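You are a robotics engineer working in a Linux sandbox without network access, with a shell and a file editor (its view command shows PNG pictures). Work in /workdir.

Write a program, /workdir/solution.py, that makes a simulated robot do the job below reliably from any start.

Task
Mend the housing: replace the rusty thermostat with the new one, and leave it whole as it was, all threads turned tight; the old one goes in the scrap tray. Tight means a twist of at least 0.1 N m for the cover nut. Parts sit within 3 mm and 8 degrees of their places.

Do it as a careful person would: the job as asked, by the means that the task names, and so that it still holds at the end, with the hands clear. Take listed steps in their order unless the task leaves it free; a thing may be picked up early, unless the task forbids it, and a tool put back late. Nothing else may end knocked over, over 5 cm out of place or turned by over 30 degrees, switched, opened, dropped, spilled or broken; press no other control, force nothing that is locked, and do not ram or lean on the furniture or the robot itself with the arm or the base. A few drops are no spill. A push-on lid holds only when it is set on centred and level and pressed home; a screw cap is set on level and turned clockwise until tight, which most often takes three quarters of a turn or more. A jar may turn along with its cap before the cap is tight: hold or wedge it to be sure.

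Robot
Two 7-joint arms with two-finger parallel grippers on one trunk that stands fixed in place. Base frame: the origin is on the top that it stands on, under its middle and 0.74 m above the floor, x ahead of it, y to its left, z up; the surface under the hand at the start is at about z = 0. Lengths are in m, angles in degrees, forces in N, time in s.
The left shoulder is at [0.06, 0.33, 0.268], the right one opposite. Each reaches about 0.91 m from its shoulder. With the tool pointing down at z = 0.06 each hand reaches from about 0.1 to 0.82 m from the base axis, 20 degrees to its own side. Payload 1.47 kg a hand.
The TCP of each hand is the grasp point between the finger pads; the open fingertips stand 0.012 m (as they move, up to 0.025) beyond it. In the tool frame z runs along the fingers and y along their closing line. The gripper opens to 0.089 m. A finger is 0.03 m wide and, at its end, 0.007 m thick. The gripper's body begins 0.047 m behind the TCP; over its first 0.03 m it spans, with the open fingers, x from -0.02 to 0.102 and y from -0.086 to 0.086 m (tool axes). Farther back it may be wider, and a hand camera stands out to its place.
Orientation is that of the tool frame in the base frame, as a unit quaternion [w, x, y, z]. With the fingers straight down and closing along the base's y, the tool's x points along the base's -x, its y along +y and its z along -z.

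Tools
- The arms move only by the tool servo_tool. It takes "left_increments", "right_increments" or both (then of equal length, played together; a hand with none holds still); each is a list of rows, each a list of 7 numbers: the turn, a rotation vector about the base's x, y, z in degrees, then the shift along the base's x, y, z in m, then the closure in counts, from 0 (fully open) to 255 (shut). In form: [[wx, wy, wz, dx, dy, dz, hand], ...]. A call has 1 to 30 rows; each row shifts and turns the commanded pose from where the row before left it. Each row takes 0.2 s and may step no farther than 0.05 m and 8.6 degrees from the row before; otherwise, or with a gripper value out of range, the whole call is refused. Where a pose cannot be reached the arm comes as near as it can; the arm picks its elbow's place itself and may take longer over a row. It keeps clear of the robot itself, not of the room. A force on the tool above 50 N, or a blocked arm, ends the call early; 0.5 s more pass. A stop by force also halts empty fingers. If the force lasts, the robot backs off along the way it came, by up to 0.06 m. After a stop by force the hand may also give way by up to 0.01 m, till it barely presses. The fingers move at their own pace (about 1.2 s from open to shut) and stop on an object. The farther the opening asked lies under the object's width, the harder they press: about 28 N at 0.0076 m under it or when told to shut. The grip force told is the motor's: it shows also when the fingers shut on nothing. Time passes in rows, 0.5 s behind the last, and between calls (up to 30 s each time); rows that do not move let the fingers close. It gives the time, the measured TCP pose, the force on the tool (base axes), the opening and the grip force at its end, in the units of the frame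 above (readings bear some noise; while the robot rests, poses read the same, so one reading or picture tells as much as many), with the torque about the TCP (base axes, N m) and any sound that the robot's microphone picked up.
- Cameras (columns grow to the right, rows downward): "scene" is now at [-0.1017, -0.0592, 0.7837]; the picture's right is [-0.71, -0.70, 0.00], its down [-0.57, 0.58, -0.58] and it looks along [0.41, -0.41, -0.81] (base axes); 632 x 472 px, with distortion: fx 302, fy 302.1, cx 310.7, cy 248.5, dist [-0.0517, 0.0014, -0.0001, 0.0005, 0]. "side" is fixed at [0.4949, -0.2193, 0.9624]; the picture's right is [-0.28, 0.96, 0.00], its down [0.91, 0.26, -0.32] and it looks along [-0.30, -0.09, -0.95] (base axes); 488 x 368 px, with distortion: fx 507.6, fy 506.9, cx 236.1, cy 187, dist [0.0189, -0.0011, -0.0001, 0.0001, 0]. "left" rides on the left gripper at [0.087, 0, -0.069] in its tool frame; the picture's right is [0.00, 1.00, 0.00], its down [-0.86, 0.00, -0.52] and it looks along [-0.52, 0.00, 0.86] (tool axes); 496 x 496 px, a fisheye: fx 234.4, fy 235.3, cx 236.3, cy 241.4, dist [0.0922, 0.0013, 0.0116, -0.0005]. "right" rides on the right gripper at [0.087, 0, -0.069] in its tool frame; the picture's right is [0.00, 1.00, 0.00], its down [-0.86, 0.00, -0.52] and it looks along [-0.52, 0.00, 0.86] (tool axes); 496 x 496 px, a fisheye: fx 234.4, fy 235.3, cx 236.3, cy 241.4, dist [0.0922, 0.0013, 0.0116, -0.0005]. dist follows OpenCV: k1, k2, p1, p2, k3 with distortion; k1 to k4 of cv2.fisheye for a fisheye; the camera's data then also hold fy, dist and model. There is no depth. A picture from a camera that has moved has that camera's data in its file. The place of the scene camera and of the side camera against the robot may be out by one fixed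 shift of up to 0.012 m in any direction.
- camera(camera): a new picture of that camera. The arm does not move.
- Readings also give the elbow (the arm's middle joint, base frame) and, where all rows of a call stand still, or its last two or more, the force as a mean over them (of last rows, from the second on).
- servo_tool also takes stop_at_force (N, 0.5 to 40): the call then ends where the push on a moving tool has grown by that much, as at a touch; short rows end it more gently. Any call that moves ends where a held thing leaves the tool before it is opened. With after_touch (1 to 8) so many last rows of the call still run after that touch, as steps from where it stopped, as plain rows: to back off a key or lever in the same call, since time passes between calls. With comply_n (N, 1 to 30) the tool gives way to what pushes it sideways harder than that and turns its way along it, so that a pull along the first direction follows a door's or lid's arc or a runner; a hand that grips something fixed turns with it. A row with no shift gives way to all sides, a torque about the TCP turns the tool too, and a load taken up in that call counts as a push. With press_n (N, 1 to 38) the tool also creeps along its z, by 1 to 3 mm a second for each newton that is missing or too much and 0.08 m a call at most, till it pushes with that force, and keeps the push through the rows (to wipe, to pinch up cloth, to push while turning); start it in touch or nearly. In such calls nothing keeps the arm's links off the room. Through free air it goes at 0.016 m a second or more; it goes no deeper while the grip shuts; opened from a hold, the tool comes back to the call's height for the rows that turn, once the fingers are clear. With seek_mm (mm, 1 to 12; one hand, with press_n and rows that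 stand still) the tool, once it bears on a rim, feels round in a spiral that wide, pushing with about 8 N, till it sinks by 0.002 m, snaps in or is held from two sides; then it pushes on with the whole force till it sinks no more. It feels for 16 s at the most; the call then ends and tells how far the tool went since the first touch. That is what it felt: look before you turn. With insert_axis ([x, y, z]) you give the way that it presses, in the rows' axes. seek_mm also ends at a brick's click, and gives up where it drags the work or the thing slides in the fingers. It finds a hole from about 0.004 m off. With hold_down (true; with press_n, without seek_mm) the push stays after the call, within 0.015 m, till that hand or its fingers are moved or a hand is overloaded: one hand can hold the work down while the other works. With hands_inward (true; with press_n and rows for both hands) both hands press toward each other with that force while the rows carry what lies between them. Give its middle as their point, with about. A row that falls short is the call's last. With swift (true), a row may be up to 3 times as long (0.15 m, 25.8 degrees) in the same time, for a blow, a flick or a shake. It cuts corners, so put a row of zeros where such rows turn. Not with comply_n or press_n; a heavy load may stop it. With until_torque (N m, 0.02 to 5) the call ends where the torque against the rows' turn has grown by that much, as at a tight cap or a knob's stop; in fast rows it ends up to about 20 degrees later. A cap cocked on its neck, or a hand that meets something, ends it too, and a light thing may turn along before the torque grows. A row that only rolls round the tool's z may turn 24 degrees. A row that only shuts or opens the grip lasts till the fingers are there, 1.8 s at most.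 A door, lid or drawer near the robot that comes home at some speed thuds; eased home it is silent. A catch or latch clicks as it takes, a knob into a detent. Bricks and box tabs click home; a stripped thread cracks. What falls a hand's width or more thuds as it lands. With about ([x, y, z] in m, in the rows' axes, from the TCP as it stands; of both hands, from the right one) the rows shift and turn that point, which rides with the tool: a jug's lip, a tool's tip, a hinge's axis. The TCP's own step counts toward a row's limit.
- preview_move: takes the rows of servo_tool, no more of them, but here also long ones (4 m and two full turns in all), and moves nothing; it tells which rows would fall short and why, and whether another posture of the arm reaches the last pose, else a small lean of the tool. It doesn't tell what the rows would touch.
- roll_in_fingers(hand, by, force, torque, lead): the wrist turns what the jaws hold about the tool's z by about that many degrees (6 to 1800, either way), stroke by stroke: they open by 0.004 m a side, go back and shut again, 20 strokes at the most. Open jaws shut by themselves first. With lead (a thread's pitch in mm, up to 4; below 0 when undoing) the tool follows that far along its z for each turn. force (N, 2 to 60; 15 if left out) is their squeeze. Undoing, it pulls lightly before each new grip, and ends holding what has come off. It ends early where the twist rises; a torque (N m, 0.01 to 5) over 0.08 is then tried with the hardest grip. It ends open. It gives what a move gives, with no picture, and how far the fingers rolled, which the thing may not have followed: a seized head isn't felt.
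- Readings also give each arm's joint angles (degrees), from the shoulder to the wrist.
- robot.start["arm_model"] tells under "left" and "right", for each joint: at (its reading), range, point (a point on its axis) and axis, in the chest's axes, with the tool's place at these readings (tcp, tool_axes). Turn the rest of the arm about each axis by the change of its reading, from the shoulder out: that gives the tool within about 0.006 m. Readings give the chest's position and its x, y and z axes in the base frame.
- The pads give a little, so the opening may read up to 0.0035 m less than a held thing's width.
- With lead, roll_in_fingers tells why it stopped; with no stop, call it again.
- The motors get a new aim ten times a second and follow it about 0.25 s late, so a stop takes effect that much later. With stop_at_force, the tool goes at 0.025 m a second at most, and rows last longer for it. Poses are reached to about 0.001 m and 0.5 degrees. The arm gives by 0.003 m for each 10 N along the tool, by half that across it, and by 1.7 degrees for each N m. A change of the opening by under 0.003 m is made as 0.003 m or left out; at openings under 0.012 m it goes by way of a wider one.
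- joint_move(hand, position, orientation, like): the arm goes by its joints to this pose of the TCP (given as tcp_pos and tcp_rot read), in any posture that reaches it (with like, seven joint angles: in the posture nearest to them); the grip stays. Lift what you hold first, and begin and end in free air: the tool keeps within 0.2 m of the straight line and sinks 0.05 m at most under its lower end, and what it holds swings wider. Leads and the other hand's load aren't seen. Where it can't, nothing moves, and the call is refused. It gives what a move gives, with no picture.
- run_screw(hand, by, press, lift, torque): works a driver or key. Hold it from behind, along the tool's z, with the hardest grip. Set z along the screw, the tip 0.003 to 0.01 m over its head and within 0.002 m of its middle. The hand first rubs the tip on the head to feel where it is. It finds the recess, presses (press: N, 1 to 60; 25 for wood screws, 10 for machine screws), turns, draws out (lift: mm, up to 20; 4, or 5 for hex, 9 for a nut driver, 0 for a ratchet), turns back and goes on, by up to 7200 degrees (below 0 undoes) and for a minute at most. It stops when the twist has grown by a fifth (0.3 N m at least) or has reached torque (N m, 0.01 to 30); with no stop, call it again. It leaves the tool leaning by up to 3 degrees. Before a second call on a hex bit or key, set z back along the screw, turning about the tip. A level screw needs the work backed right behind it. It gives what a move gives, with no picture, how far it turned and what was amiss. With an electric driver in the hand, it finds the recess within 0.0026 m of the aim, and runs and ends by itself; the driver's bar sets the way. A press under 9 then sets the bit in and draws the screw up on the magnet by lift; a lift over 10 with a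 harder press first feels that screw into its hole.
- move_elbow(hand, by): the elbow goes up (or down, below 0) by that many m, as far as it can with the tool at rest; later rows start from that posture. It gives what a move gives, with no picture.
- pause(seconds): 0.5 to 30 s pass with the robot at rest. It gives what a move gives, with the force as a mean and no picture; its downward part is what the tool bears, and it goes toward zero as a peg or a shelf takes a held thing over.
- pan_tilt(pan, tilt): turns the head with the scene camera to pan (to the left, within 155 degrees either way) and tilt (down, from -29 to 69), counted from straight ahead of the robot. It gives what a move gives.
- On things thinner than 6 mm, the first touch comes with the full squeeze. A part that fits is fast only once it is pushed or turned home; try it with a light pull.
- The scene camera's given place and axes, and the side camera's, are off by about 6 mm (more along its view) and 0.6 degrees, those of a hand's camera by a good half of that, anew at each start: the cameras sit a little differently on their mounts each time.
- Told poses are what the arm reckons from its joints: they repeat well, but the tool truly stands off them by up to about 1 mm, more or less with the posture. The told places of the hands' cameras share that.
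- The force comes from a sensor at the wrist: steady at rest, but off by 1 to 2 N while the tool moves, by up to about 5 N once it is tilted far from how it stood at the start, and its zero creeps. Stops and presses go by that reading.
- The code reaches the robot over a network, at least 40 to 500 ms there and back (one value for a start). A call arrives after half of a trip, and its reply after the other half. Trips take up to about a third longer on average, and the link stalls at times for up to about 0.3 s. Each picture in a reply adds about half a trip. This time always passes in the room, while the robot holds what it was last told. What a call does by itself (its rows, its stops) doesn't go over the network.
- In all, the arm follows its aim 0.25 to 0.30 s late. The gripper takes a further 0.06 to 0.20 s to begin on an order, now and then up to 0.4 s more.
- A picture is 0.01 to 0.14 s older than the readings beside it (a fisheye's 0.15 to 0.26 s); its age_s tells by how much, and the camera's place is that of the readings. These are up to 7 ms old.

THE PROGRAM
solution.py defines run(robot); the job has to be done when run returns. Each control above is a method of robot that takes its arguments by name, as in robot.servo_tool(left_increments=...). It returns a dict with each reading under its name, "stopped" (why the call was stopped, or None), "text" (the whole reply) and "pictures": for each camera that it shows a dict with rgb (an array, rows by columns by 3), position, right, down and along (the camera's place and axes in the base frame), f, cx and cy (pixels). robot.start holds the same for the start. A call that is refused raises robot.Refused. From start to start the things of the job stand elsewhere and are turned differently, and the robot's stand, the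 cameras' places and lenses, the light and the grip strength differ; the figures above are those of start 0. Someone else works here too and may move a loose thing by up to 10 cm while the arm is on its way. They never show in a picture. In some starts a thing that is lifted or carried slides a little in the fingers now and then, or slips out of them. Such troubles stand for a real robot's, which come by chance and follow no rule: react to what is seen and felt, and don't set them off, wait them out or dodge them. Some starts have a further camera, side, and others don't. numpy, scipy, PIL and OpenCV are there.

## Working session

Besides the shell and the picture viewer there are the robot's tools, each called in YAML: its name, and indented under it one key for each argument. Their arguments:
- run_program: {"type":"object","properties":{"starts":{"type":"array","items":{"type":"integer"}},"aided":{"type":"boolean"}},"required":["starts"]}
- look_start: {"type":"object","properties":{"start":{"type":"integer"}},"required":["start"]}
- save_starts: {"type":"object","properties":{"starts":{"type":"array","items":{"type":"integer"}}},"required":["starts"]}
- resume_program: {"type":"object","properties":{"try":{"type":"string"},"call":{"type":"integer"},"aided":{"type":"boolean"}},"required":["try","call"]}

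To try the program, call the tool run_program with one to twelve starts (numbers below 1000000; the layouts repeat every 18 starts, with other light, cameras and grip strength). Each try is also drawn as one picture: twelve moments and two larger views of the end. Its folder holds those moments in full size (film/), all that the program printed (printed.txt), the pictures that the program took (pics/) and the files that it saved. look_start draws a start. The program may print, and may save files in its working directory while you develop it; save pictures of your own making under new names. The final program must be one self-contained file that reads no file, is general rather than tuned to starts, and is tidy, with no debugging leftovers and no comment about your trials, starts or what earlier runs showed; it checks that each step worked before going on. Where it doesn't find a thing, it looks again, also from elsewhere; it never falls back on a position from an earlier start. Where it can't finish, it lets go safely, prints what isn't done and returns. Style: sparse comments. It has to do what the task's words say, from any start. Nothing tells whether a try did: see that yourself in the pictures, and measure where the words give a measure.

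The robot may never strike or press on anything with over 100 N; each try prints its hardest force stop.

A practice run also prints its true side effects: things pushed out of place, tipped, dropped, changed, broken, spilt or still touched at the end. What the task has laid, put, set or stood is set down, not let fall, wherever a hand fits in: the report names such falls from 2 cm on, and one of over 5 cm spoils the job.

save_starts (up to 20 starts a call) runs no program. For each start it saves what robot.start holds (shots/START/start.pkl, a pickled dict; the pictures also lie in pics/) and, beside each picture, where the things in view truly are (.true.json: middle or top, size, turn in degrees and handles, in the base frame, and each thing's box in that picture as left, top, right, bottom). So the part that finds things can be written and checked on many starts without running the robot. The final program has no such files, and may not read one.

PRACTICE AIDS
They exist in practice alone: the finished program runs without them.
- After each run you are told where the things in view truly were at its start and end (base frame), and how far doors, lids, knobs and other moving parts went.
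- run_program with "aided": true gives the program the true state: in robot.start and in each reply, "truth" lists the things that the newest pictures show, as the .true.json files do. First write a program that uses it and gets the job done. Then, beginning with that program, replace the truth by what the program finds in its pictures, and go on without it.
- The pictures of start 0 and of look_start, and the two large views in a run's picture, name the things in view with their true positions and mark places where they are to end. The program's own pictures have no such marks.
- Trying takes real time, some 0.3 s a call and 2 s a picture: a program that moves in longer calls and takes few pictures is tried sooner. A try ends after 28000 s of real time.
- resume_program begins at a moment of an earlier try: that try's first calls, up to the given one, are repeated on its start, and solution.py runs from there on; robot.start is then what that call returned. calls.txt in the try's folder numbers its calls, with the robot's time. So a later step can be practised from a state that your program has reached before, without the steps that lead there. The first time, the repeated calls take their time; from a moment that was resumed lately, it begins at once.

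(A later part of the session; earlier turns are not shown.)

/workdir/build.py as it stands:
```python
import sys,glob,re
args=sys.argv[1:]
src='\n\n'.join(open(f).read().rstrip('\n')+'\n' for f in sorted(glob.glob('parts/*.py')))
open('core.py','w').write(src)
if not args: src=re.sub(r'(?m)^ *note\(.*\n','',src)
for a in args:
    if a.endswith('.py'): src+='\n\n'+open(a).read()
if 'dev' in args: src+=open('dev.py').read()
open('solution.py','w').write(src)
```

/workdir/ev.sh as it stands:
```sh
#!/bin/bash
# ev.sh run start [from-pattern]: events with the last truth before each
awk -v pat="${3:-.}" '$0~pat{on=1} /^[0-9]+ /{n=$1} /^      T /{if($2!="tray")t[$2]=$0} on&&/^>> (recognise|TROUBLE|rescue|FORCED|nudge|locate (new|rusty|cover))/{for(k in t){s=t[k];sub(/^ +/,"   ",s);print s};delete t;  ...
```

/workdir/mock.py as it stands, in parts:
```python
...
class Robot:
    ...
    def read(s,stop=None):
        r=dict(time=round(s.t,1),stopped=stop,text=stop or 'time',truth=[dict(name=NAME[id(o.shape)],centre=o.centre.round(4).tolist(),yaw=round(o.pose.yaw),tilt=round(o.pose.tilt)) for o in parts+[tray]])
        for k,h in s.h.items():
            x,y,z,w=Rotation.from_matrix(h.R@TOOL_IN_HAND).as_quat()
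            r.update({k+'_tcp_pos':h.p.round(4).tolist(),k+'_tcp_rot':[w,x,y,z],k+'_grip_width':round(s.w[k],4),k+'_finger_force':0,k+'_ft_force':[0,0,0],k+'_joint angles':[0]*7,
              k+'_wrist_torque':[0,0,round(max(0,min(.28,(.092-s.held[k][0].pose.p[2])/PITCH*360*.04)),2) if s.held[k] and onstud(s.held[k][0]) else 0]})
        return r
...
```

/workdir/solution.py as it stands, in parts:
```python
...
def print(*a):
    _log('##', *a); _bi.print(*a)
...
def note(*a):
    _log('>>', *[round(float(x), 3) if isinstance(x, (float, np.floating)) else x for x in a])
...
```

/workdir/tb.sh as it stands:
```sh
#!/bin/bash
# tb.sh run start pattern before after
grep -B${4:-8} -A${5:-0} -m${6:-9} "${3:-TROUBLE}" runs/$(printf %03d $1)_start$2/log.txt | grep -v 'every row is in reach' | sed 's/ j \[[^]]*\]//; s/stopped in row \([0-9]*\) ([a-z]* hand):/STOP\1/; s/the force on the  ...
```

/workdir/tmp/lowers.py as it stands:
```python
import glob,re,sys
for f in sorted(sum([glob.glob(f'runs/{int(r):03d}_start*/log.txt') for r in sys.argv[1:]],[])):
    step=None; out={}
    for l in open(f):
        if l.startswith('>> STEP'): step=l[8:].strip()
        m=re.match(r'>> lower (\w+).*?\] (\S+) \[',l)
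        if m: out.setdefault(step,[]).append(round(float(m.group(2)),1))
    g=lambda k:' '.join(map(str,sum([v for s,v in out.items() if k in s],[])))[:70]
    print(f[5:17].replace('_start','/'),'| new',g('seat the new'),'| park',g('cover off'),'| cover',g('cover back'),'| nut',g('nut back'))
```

run_program:
  starts: [266,260,269,270,230,243,272,273,274,275,276,277]

```text
start 266: the program ran to its end; ended at 1070 s after 661 calls; force stops 0; side effects: none; picture: runs/035_start266/film.png
truly, at the start (base frame, m): new thermostat middle [0.076, -0.174, 0.024], turned -43.0 degrees; outlet cover middle [0.21, -0.17, 0.093], turned -90.0 degrees; cover nut middle [0.21, -0.122, 0.099], turned -90.0 degrees; cover nut middle [0.21, -0.218, 0.099], turned -90.0 degrees; stat scrap top [0.207, -0.366, 0.004], turned -121.0 degrees; thermostat housing leaflet middle [0.521, -0.216, 0.133], turned -87.0 degrees; scrap tray middle [0.207, -0.366, 0.018], turned -121.0 degrees
truly, at the end (base frame, m): new thermostat middle [0.21, -0.17, 0.057], turned -91.0 degrees; outlet cover middle [0.21, -0.17, 0.093], turned -90.0 degrees; cover nut middle [0.21, -0.122, 0.099], turned 82.0 degrees; cover nut middle [0.21, -0.218, 0.099], turned 86.0 degrees; rusty thermostat middle [0.207, -0.362, 0.028], turned -90.0 degrees; stat scrap top [0.207, -0.366, 0.004], turned -121.0 degrees; blue banded camshaft middle [0.269, 0.37, 0.033], turned -90.0 degrees; red banded camshaft middle [0.333, 0.37, 0.033], turned -90.0 degrees; bearing bridge middle [0.207, 0.413, 0.009], turned 0.0 degrees; bearing bridge middle [0.157, 0.413, 0.009], turned 0.0 degrees; scrap tray middle [0.207, -0.366, 0.018], turned -121.0 degrees
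The thermostat is replaced and the housing is closed tight.

start 260: the program ran to its end; ended at 1355 s after 776 calls; force stops 0; side effects: none; picture: runs/035_start260/film.png
truly, at the start (base frame, m): new thermostat middle [0.174, 0.139, 0.024], turned -71.0 degrees; outlet cover middle [0.26, -0.02, 0.093], turned -90.0 degrees; cover nut middle [0.26, 0.028, 0.099], turned -90.0 degrees; cover nut middle [0.26, -0.068, 0.099], turned -90.0 degrees; rusty thermostat middle [0.26, -0.02, 0.057], turned -90.0 degrees; stat scrap top [0.151, -0.185, 0.004], turned -116.0 degrees; thermostat housing leaflet middle [0.546, -0.128, 0.133], turned -91.0 degrees; flange nut middle [0.257, 0.401, 0.007], turned -90.0 degrees; scrap tray middle [0.151, -0.185, 0.018], turned -116.0 degrees; flange nut middle [0.207, 0.401, 0.007], turned -90.0 degrees; flange nut middle [0.257, 0.447, 0.007], turned -90.0 degrees
truly, at the end (base frame, m): new thermostat middle [0.26, -0.02, 0.057], turned -89.0 degrees; outlet cover middle [0.26, -0.02, 0.093], turned 90.0 degrees; cover nut middle [0.26, 0.028, 0.099], turned 80.0 degrees; cover nut middle [0.26, -0.068, 0.099], turned 87.0 degrees; rusty thermostat middle [0.153, -0.185, 0.028], turned -24.0 degrees; stat scrap top [0.151, -0.185, 0.004], turned -116.0 degrees; blue banded camshaft middle [0.319, 0.52, 0.033], turned -90.0 degrees; red banded camshaft middle [0.383, 0.52, 0.033], turned -90.0 degrees; bearing bridge middle [0.257, 0.563, 0.009], turned 0.0 degrees; bearing bridge middle [0.207, 0.563, 0.009], turned 0.0 degrees
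Trying to take a nut off: the nut did not go into its place
Trying to take the cover off: stopped in row 8 (right hand): the held thing left the tool; the commanded pose is now the measured one
Trying to put a nut back on and turn it tight: the fingers did not get hold of the nut
Trying to put a nut back on and turn it tight: the nut is not where it was
The thermostat is replaced and the housing is closed tight.

start 269: the program ran to its end; ended at 1086 s after 683 calls; force stops 0; side effects: none; picture: runs/035_start269/film.png
truly, at the start (base frame, m): new thermostat middle [0.346, 0.059, 0.024], turned -95.0 degrees; outlet cover middle [0.26, -0.02, 0.093], turned -90.0 degrees; cover nut middle [0.26, 0.028, 0.099], turned -90.0 degrees; cover nut middle [0.26, -0.068, 0.099], turned -90.0 degrees; rusty thermostat middle [0.26, -0.02, 0.057], turned -90.0 degrees; stat scrap top [0.149, -0.172, 0.004], turned -60.0 degrees; thermostat housing leaflet middle [0.529, -0.111, 0.133], turned -82.0 degrees; scrap tray middle [0.149, -0.172, 0.018], turned -60.0 degrees
truly, at the end (base frame, m): new thermostat middle [0.26, -0.02, 0.057], turned -90.0 degrees; outlet cover middle [0.26, -0.02, 0.093], turned -90.0 degrees; cover nut middle [0.26, 0.028, 0.099], turned 82.0 degrees; cover nut middle [0.26, -0.068, 0.099], turned -37.0 degrees; rusty thermostat middle [0.149, -0.173, 0.028], turned -30.0 degrees; stat scrap top [0.149, -0.172, 0.004], turned -60.0 degrees; blue banded camshaft middle [0.319, 0.52, 0.033], turned -90.0 degrees; red banded camshaft middle [0.383, 0.52, 0.033], turned -90.0 degrees; bearing bridge middle [0.257, 0.563, 0.009], turned 0.0 degrees; bearing bridge middle [0.207, 0.563, 0.009], turned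 0.0 degrees; flange nut middle [0.257, 0.447, 0.007], turned -90.0 degrees; flange nut middle [0.257, 0.401, 0.007], turned -90.0 degrees
Trying to take a nut off: stopped in row 13 (right hand): the held thing left the tool; the commanded pose is now the measured one
The thermostat is replaced and the housing is closed tight.

start 270: the program ran to its end; ended at 936 s after 571 calls; force stops 0; side effects: none; picture: runs/035_start270/film.png
truly, at the start (base frame, m): new thermostat middle [0.278, -0.062, 0.024], turned 173.0 degrees; outlet cover middle [0.26, -0.32, 0.093], turned -90.0 degrees; cover nut middle [0.26, -0.272, 0.099], turned -90.0 degrees; cover nut middle [0.26, -0.368, 0.099], turned -90.0 degrees; rusty thermostat middle [0.26, -0.32, 0.057], turned -90.0 degrees; stat scrap top [0.187, -0.544, 0.004], turned -98.0 degrees; thermostat housing leaflet middle [0.512, -0.252, 0.133], turned -76.0 degrees; red banded camshaft middle [0.383, 0.22, 0.033], turned -90.0 degrees; flange nut middle [0.257, 0.101, 0.007], turned -90.0 degrees; scrap tray middle [0.187, -0.544, 0.018], turned -98.0 degrees; blue banded camshaft middle [0.319, 0.22, 0.033], turned -90.0 degrees; flange nut middle [0.257, 0.147, 0.007], turned -90.0 degrees; flange nut middle [0.207, 0.101, 0.007], turned -90.0 degrees; flange nut middle [0.207, 0.147, 0.007], turned -90.0 degrees
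truly, at the end (base frame, m): new thermostat middle [0.26, -0.32, 0.057], turned 90.0 degrees; outlet cover middle [0.261, -0.32, 0.093], turned -90.0 degrees; cover nut middle [0.26, -0.272, 0.099], turned 80.0 degrees; cover nut middle [0.26, -0.368, 0.099], turned 84.0 degrees; rusty thermostat middle [0.188, -0.543, 0.028], turned -157.0 degrees; stat scrap top [0.187, -0.544, 0.004], turned -98.0 degrees; scrap tray middle [0.187, -0.544, 0.018], turned -98.0 degrees
The thermostat is replaced and the housing is closed tight.

start 230: the program ran to its end; ended at 1072 s after 657 calls; force stops 0; side effects: none; picture: runs/035_start230/film.png
truly, at the start (base frame, m): new thermostat middle [0.076, -0.174, 0.024], turned -43.0 degrees; outlet cover middle [0.21, -0.17, 0.093], turned -90.0 degrees; cover nut middle [0.21, -0.122, 0.099], turned -90.0 degrees; cover nut middle [0.21, -0.218, 0.099], turned -90.0 degrees; stat scrap top [0.207, -0.366, 0.004], turned -121.0 degrees; thermostat housing leaflet middle [0.521, -0.216, 0.133], turned -87.0 degrees; scrap tray middle [0.207, -0.366, 0.018], turned -121.0 degrees
truly, at the end (base frame, m): new thermostat middle [0.211, -0.17, 0.057], turned -91.0 degrees; outlet cover middle [0.21, -0.17, 0.093], turned -89.0 degrees; cover nut middle [0.21, -0.122, 0.099], turned 80.0 degrees; cover nut middle [0.21, -0.218, 0.099], turned -38.0 degrees; rusty thermostat middle [0.208, -0.365, 0.028], turned -92.0 degrees; stat scrap top [0.207, -0.366, 0.004], turned -121.0 degrees; blue banded camshaft middle [0.269, 0.37, 0.033], turned -90.0 degrees; red banded camshaft middle [0.333, 0.37, 0.033], turned -90.0 degrees; bearing bridge middle [0.207, 0.413, 0.009], turned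 0.0 degrees; bearing bridge middle [0.157, 0.413, 0.009], turned 0.0 degrees; scrap tray middle [0.207, -0.366, 0.018], turned -121.0 degrees
Trying to take a nut off: stopped in row 14 (left hand): the held thing left the tool; the commanded pose is now the measured one
The thermostat is replaced and the housing is closed tight.

start 243: the program ran to its end; ended at 1055 s after 621 calls; force stops 0; side effects: none; picture: runs/035_start243/film.png
truly, at the start (base frame, m): new thermostat middle [0.14, 0.054, 0.025], turned 125.0 degrees; outlet cover middle [0.21, -0.07, 0.093], turned -90.0 degrees; cover nut middle [0.21, -0.022, 0.099], turned -90.0 degrees; cover nut middle [0.21, -0.118, 0.099], turned -90.0 degrees; rusty thermostat middle [0.21, -0.07, 0.057], turned -90.0 degrees; stat scrap top [0.071, -0.155, 0.004], turned -92.0 degrees; thermostat housing leaflet middle [0.44, 0.035, 0.133], turned -83.0 degrees
truly, at the end (base frame, m): new thermostat middle [0.21, -0.07, 0.057], turned 90.0 degrees; outlet cover middle [0.21, -0.07, 0.093], turned -90.0 degrees; cover nut middle [0.21, -0.022, 0.099], turned 81.0 degrees; cover nut middle [0.21, -0.118, 0.099], turned 84.0 degrees; rusty thermostat middle [0.07, -0.155, 0.028], turned -32.0 degrees; stat scrap top [0.071, -0.155, 0.004], turned -92.0 degrees; blue banded camshaft middle [0.269, 0.47, 0.033], turned -90.0 degrees; red banded camshaft middle [0.333, 0.47, 0.033], turned -90.0 degrees; bearing bridge middle [0.207, 0.513, 0.009], turned 0.0 degrees; bearing bridge middle [0.157, 0.513, 0.009], turned 0.0 degrees; flange nut middle [0.207, 0.397, 0.007], turned -90.0 degrees; flange nut middle [0.157, 0.397, 0.007], turned -90.0 degrees; flange nut middle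 [0.207, 0.351, 0.007], turned -90.0 degrees
The thermostat is replaced and the housing is closed tight.

start 272: the program ran to its end; ended at 1007 s after 601 calls; force stops 0; side effects: none; picture: runs/035_start272/film.png
truly, at the start (base frame, m): new thermostat middle [0.304, 0.069, 0.032], turned 137.0 degrees; outlet cover middle [0.26, -0.02, 0.093], turned -90.0 degrees; cover nut middle [0.26, 0.028, 0.099], turned -90.0 degrees; cover nut middle [0.26, -0.068, 0.099], turned -90.0 degrees; rusty thermostat middle [0.26, -0.02, 0.057], turned -90.0 degrees; stat scrap top [0.193, -0.219, 0.004], turned -63.0 degrees; thermostat housing leaflet middle [0.52, -0.107, 0.133], turned -70.0 degrees; scrap tray middle [0.193, -0.219, 0.018], turned -63.0 degrees
truly, at the end (base frame, m): new thermostat middle [0.26, -0.019, 0.057], turned 90.0 degrees; outlet cover middle [0.26, -0.019, 0.093], turned -90.0 degrees; cover nut middle [0.26, 0.028, 0.099], turned 80.0 degrees; cover nut middle [0.26, -0.068, 0.099], turned 82.0 degrees; rusty thermostat middle [0.194, -0.217, 0.028], turned -63.0 degrees; stat scrap top [0.193, -0.219, 0.004], turned -63.0 degrees; blue banded camshaft middle [0.319, 0.52, 0.033], turned -90.0 degrees; red banded camshaft middle [0.383, 0.52, 0.033], turned -90.0 degrees; bearing bridge middle [0.257, 0.563, 0.009], turned 0.0 degrees; bearing bridge middle [0.207, 0.563, 0.009], turned 0.0 degrees; flange nut middle [0.257, 0.447, 0.007], turned -90.0 degrees; flange nut middle [0.207, 0.447, 0.007], turned -90.0 degrees; flange nut middle [0.257, 0.401, 0.007], turned -90.0 degrees; flange nut middle [0.207, 0.401, 0.007], turned -90.0 degrees
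The thermostat is replaced and the housing is closed tight.

start 273: the program ran to its end; ended at 972 s after 639 calls; force stops 1, the hardest at 50 N; side effects: none; picture: runs/035_start273/film.png
truly, at the start (base frame, m): new thermostat middle [0.16, -0.114, 0.024], turned -55.0 degrees; outlet cover middle [0.26, -0.02, 0.093], turned -90.0 degrees; cover nut middle [0.26, 0.028, 0.099], turned -90.0 degrees; cover nut middle [0.26, -0.068, 0.099], turned -90.0 degrees; rusty thermostat middle [0.26, -0.02, 0.057], turned -90.0 degrees; stat scrap top [0.316, -0.254, 0.004], turned -83.0 degrees; thermostat housing leaflet middle [0.55, 0.035, 0.133], turned -79.0 degrees; scrap tray middle [0.316, -0.254, 0.018], turned -83.0 degrees
truly, at the end (base frame, m): new thermostat middle [0.26, -0.02, 0.057], turned -89.0 degrees; outlet cover middle [0.26, -0.019, 0.093], turned -90.0 degrees; cover nut middle [0.26, 0.028, 0.099], turned 83.0 degrees; cover nut middle [0.26, -0.068, 0.099], turned 25.0 degrees; rusty thermostat middle [0.317, -0.253, 0.028], turned -82.0 degrees; stat scrap top [0.316, -0.254, 0.004], turned -83.0 degrees; blue banded camshaft middle [0.319, 0.52, 0.033], turned -90.0 degrees; red banded camshaft middle [0.383, 0.52, 0.033], turned -90.0 degrees; bearing bridge middle [0.257, 0.563, 0.009], turned 0.0 degrees; bearing bridge middle [0.207, 0.563, 0.009], turned 0.0 degrees; flange nut middle [0.257, 0.447, 0.007], turned -90.0 degrees; flange nut middle [0.207, 0.447, 0.007], turned -90.0 degrees; flange nut middle [0.257, 0.401, 0.007], turned -90.0 degrees; flange nut middle [0.207, 0.401, 0.007], turned -90.0 degrees
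Trying to put a nut back on and turn it tight: the fingers did not get hold of the nut
The thermostat is replaced and the housing is closed tight.

start 274: the program ran to its end; ended at 981 s after 617 calls; force stops 0; side effects: none; picture: runs/035_start274/film.png
truly, at the start (base frame, m): new thermostat middle [0.356, -0.112, 0.024], turned 65.0 degrees; outlet cover middle [0.26, -0.02, 0.093], turned -90.0 degrees; cover nut middle [0.26, 0.028, 0.099], turned -90.0 degrees; cover nut middle [0.26, -0.068, 0.099], turned -90.0 degrees; rusty thermostat middle [0.26, -0.02, 0.057], turned -90.0 degrees; stat scrap top [0.131, -0.089, 0.004], turned -97.0 degrees; thermostat housing leaflet middle [0.563, 0.074, 0.133], turned -86.0 degrees; scrap tray middle [0.131, -0.089, 0.018], turned -97.0 degrees
truly, at the end (base frame, m): new thermostat middle [0.26, -0.02, 0.057], turned 91.0 degrees; outlet cover middle [0.261, -0.019, 0.093], turned -90.0 degrees; cover nut middle [0.26, 0.028, 0.099], turned 82.0 degrees; cover nut middle [0.26, -0.068, 0.099], turned 82.0 degrees; rusty thermostat middle [0.132, -0.087, 0.028], turned -38.0 degrees; stat scrap top [0.131, -0.089, 0.004], turned -97.0 degrees; blue banded camshaft middle [0.319, 0.52, 0.033], turned -90.0 degrees; red banded camshaft middle [0.383, 0.52, 0.033], turned -90.0 degrees; bearing bridge middle [0.257, 0.563, 0.009], turned 0.0 degrees; bearing bridge middle [0.207, 0.563, 0.009], turned 0.0 degrees; flange nut middle [0.257, 0.447, 0.007], turned -90.0 degrees; flange nut middle [0.207, 0.447, 0.007], turned -90.0 degrees; flange nut middle [0.257, 0.401, 0.007], turned -90.0 degrees; flange nut middle [0.207, 0.401, 0.007], turned -90.0 degrees
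The thermostat is replaced and the housing is closed tight.

start 275: the program ran to its end; ended at 949 s after 595 calls; force stops 0; side effects: none; picture: runs/035_start275/film.png
truly, at the start (base frame, m): new thermostat middle [0.368, 0.217, 0.024], turned -55.0 degrees; outlet cover middle [0.26, -0.02, 0.093], turned -90.0 degrees; cover nut middle [0.26, 0.028, 0.099], turned -90.0 degrees; cover nut middle [0.26, -0.068, 0.099], turned -90.0 degrees; stat scrap top [0.221, -0.253, 0.004], turned -88.0 degrees; thermostat housing leaflet middle [0.552, -0.132, 0.133], turned -87.0 degrees; scrap tray middle [0.221, -0.253, 0.018], turned -88.0 degrees; flange nut middle [0.257, 0.401, 0.007], turned -90.0 degrees
truly, at the end (base frame, m): new thermostat middle [0.261, -0.02, 0.057], turned -90.0 degrees; outlet cover middle [0.26, -0.019, 0.093], turned -90.0 degrees; cover nut middle [0.26, 0.028, 0.099], turned 83.0 degrees; cover nut middle [0.26, -0.068, 0.099], turned 83.0 degrees; rusty thermostat middle [0.222, -0.254, 0.028], turned -58.0 degrees; stat scrap top [0.221, -0.253, 0.004], turned -88.0 degrees; blue banded camshaft middle [0.319, 0.52, 0.033], turned -90.0 degrees; red banded camshaft middle [0.383, 0.52, 0.033], turned -90.0 degrees; bearing bridge middle [0.257, 0.563, 0.009], turned 0.0 degrees; bearing bridge middle [0.207, 0.563, 0.009], turned 0.0 degrees; flange nut middle [0.257, 0.447, 0.007], turned -90.0 degrees; flange nut middle [0.207, 0.447, 0.007], turned -90.0 degrees; flange nut middle [0.257, 0.401, 0.007], turned -90.0 degrees; flange nut middle [0.207, 0.401, 0.007], turned -90.0 degrees
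The thermostat is replaced and the housing is closed tight.

start 276: the program ran to its end; ended at 1064 s after 730 calls; force stops 0; side effects: none; picture: runs/035_start276/film.png
truly, at the start (base frame, m): new thermostat middle [0.187, 0.172, 0.025], turned 99.0 degrees; outlet cover middle [0.26, -0.02, 0.093], turned -90.0 degrees; cover nut middle [0.26, 0.028, 0.099], turned -90.0 degrees; cover nut middle [0.26, -0.068, 0.099], turned -90.0 degrees; stat scrap top [0.128, -0.111, 0.004], turned -64.0 degrees; thermostat housing leaflet middle [0.495, -0.036, 0.133], turned -95.0 degrees; flange nut middle [0.257, 0.401, 0.007], turned -90.0 degrees; flange nut middle [0.207, 0.401, 0.007], turned -90.0 degrees; scrap tray middle [0.128, -0.111, 0.018], turned -64.0 degrees; flange nut middle [0.257, 0.447, 0.007], turned -90.0 degrees
truly, at the end (base frame, m): new thermostat middle [0.26, -0.02, 0.057], turned 90.0 degrees; outlet cover middle [0.26, -0.019, 0.093], turned -90.0 degrees; cover nut middle [0.26, 0.028, 0.099], turned 81.0 degrees; cover nut middle [0.26, -0.068, 0.099], turned 82.0 degrees; rusty thermostat middle [0.128, -0.109, 0.028], turned -35.0 degrees; stat scrap top [0.128, -0.111, 0.004], turned -64.0 degrees; blue banded camshaft middle [0.319, 0.52, 0.033], turned -90.0 degrees; red banded camshaft middle [0.383, 0.52, 0.033], turned -90.0 degrees; bearing bridge middle [0.257, 0.563, 0.009], turned 0.0 degrees; bearing bridge middle [0.207, 0.563, 0.009], turned 0.0 degrees; flange nut middle [0.257, 0.447, 0.007], turned -90.0 degrees; flange nut middle [0.207, 0.447, 0.007], turned -90.0 degrees; flange nut middle [0.257, 0.401, 0.007], turned -90.0 degrees; flange nut middle [0.207, 0.401, 0.007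], turned -90.0 degrees
Trying to seat the new thermostat: the right hand finds no way
Trying to seat the new thermostat: the new thermostat did not come up
The thermostat is replaced and the housing is closed tight.

start 277: the program ran to its end; ended at 936 s after 629 calls; force stops 0; side effects: none; picture: runs/035_start277/film.png
truly, at the start (base frame, m): new thermostat middle [0.341, 0.035, 0.024], turned -23.0 degrees; outlet cover middle [0.26, -0.02, 0.093], turned -90.0 degrees; cover nut middle [0.26, 0.028, 0.099], turned -90.0 degrees; cover nut middle [0.26, -0.068, 0.099], turned -90.0 degrees; rusty thermostat middle [0.26, -0.02, 0.057], turned -90.0 degrees; stat scrap top [0.124, -0.16, 0.004], turned -85.0 degrees; thermostat housing leaflet middle [0.509, 0.075, 0.133], turned -95.0 degrees; scrap tray middle [0.124, -0.16, 0.018], turned -85.0 degrees
truly, at the end (base frame, m): new thermostat middle [0.261, -0.02, 0.057], turned -89.0 degrees; outlet cover middle [0.26, -0.02, 0.093], turned -90.0 degrees; cover nut middle [0.26, 0.028, 0.099], turned 80.0 degrees; cover nut middle [0.26, -0.068, 0.099], turned 7.0 degrees; rusty thermostat middle [0.125, -0.16, 0.028], turned -25.0 degrees; stat scrap top [0.124, -0.16, 0.004], turned -85.0 degrees; blue banded camshaft middle [0.319, 0.52, 0.033], turned -90.0 degrees; red banded camshaft middle [0.383, 0.52, 0.033], turned -90.0 degrees; bearing bridge middle [0.257, 0.563, 0.009], turned 0.0 degrees; bearing bridge middle [0.207, 0.563, 0.009], turned 0.0 degrees; flange nut middle [0.257, 0.447, 0.007], turned -90.0 degrees; flange nut middle [0.207, 0.447, 0.007], turned -90.0 degrees; flange nut middle [0.257, 0.401, 0.007], turned -90.0 degrees; flange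 nut middle [0.207, 0.401, 0.007], turned -90.0 degrees
The thermostat is replaced and the housing is closed tight.
```

```bash
cd /workdir && cp -r parts tmp/parts_035; grep -n "50 N\|above" runs/035_start273/log.txt | head -2 | cut -c1-60; W=200 ./tb.sh 35 273 "50 N\|went above" 5 4 1; echo; awk '/STEP take the cover off/{on=1} /STEP put the rusty/{on=0} on' runs/035_start260/log.txt | grep -E "^>>|left the tool" | sed 's/ j \[[^]]*\]//' | cut -c1-150 | head -20
```

```text
594:523 servo r n30 g255 {'stop_at_force': 4} t 794.3 [0.260
596:524 servo r n8 g255  t 796.7 [0.2607, 0.0281, 0.1284] ya
519 pause r   t 786.9 [0.2603, 0.0291, 0.1774] yaw 0.2 tilt 0.2 F [1.4, -0.2, 0.3] Tz 0.0 w 0.0132 28.2 
520 camera right
>> hold nut 0.672 0.639 [ 0.09 -0.    0.07] [-0.01  2.12  1.21]
521 servo r n1 g255  t 788.1 [0.2605, 0.0294, 0.1716] yaw 0.2 tilt 0.1 F [1.1, -0.2, 0.7] Tz 0.0 w 0.0132 27.7 
522 servo r n20 g255 {sf5} t 792.7 [0.2605, 0.0293, 0.1334] yaw 0.2 tilt 0.1 F [1.0, 0.0, 0.5] Tz 0.01 w 0.0132 28.3 
523 servo r n30 g255 {sf4} t 794.3 [0.2604, 0.0281, 0.1287] yaw 0.2 tilt 0.5 F [1.7, 1.4, 0.1] Tz -0.01 w 0.0132 27.9 stops so far: 1, the hardest at 50 N | STOP6 the force on the tool passed its limi
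>> lower nut [0. 0. 0.] 1.499 [-0.21 -1.18  1.5 ]
524 servo r n8 g255  t 796.7 [0.2607, 0.0281, 0.1284] yaw 179.9 tilt 0.4 F [1.8, 2.1, 0.3] Tz 0.0 w 0.0132 27.8 stops so far: 1, the hardest at 50 N
525 servo r n10 g255 {sf5} t 799.3 [0.2601, 0.0278, 0.1328] yaw -179.9 tilt 0.5 F [0.9, 0.1, 0.2] Tz -0.01 w 0.0132 28.2 stops so far: 1, the hardest at 50 N
526 servo r n8 g255  t 801.6 [0.2596, 0.0276, 0.1333] yaw -0.1 tilt 0.4 F [1.0, 0.2, 0.2] Tz 0.0 w 0.0132 27.5 stops so far: 1, the hardest at 50 N

>> STEP take the cover off
>> locate cover [260.88 -20.1   93.  ] yaw 89.844 tilt 0.0 moved [-0.07  0.13  0.  ] alike 0.615 col [0.85]
>> hold cover 0.688 0.61 [-0.3  0.   0.9] [ 0.26  0.16 -0.07]
261 servo r n15 g255  t 456.3 [0.3325, -0.1359, 0.1918] yaw -150.1 tilt 0.1 F [-0.1, 0.5, 0.5] Tz 0.0 w 0.0 12.2 heard: thud | stopped in row 8 (right
>> TROUBLE stopped in row 8 (right hand): the held thing left the tool; the commanded pose is now the measured one
## Trying to take the cover off: stopped in row 8 (right hand): the held thing left the tool; the commanded pose is now the measured one
>> STEP find the cover
>> recognise cover [263.47 -20.43  86.17] 6.567 0.435
>> lead [416.6  -51.96   5.  ] False
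>> recognise cover [416.15 -65.03  24.65] 109.226 0.842
```

```bash
cd /workdir && python3 tmp/lowers.py 35 | cut -c1-110; ./ev.sh 35 273 "did not get hold" | head -3; grep -B9 -m1 "TROUBLE" runs/035_start273/log.txt | grep "locate" | cut -c1-100; ./ev.sh 35 260 | grep -A2 "TROUBLE the" | cut -c1-70; grep -h "hold cover" runs/035_start*/log.txt | awk '$4-$5>0.15' | cut -c1-80
```

```text
035/230 | new 0.6 | park 0.3 | cover 0.2 | nut 0.2 0.2
035/243 | new 0.5 | park 0.4 | cover 0.1 | nut 0.2 0.3
035/260 | new 0.2 | park  | cover 0.2 0.3 | nut -0.1 0.2
035/266 | new -0.3 | park 0.3 | cover -0.0 | nut -0.7 -0.2
035/269 | new -0.3 | park -0.5 | cover 0.1 | nut -1.6 -0.2 -0.3
035/270 | new -0.2 | park 0.4 | cover 0.3 | nut 0.0 0.4
035/272 | new 0.8 | park 0.5 | cover 0.2 | nut -0.1 0.9
035/273 | new 0.9 | park 0.4 | cover 37.0 0.5 | nut 0.3 1.5 1.7 0.3
035/274 | new -0.7 | park 0.3 | cover 0.2 | nut 0.0 0.6 1.5 -0.3
035/275 | new -0.3 | park -0.1 | cover 0.3 | nut -0.5 -0.1
035/276 | new 1.4 | park 0.9 | cover 36.9 0.2 | nut -0.3 -0.2
035/277 | new -0.3 | park -0.3 | cover 0.4 | nut 0.0 0.2
366 TROUBLE the fingers did not get hold of the nut
382 recognise nut [379.03 -90.48 5.81] 2.179 0.0
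395 recognise nut [ 319.72 -161.87 6.06] 3.923 0.811
>> locate nut [380.08 -89.02   6.4 ] yaw -151.077 tilt 0.0 moved [0.3 0.2 0. ] alike 0.745 col [0.86
123 TROUBLE the nut did not go into its place
139 recognise nut [379.48 -90.1 30.46] 1.818 0.0
152 recognise nut [379.17 -90.44 5.52] 0.401 0.844
--
466 TROUBLE the fingers did not get hold of the nut
482 recognise nut [378.23 -90.62 6.36] 1.469 0.0
495 recognise nut [ 356.33 -157.44 5.52] 2.891 0.812
610 TROUBLE the nut is not where it was
625 recognise nut [382.32 -31.31 5.96] 1.802 0.0
638 recognise nut [351.57 21.4 6.05] 2.021 0.813
>> hold cover 0.555 0.297 [-0.97 -0.01 -2.86] [ 2.13  1.41 -4.01]
>> hold cover 0.692 0.535 [0.29 0.   0.72] [-0.01  0.    0.78]
>> hold cover 0.749 0.565 [-0.15  0.    1.21] [0.34 0.   0.11]
>> hold cover 0.707 0.538 [0.5  0.   0.39] [0.2  0.12 0.03]
>> hold cover 0.699 0.548 [ 0.11 -0.    0.79] [0.69 0.4  0.25]
>> hold cover 0.725 0.501 [ 0.19 -0.    1.1 ] [0.43 0.24 0.1 ]
>> hold cover 0.7 0.393 [ 0.16  0.   -1.43] [-0.32 -0.18  4.53]
```

```bash
cd /workdir && python3 build.py && cp solution.py tmp/solution_036.py && grep -c "note(" solution.py; awk 'length>120' solution.py | wc -l; python3 - <<'EOF'
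import ast
t=ast.parse(open('/workdir/solution.py').read())
loads={n.id for n in ast.walk(t) if isinstance(n,ast.Name) and isinstance(n.ctx,ast.Load)}|{n.attr for n in ast.walk(t) if isinstance(n,ast.Attribute) and isinstance(n.ctx,ast.Load)}
print('unused:',{n.id for n in ast.walk(t) if isinstance(n,ast.Name) and isinstance(n.ctx,ast.Store)}-loads,{n.name for n in ast.walk(t) if isinstance(n,ast.FunctionDef)}-loads)
EOF
```

```text
0
0
unused: {'_'} {'__call__', 'run', '__matmul__'}
```

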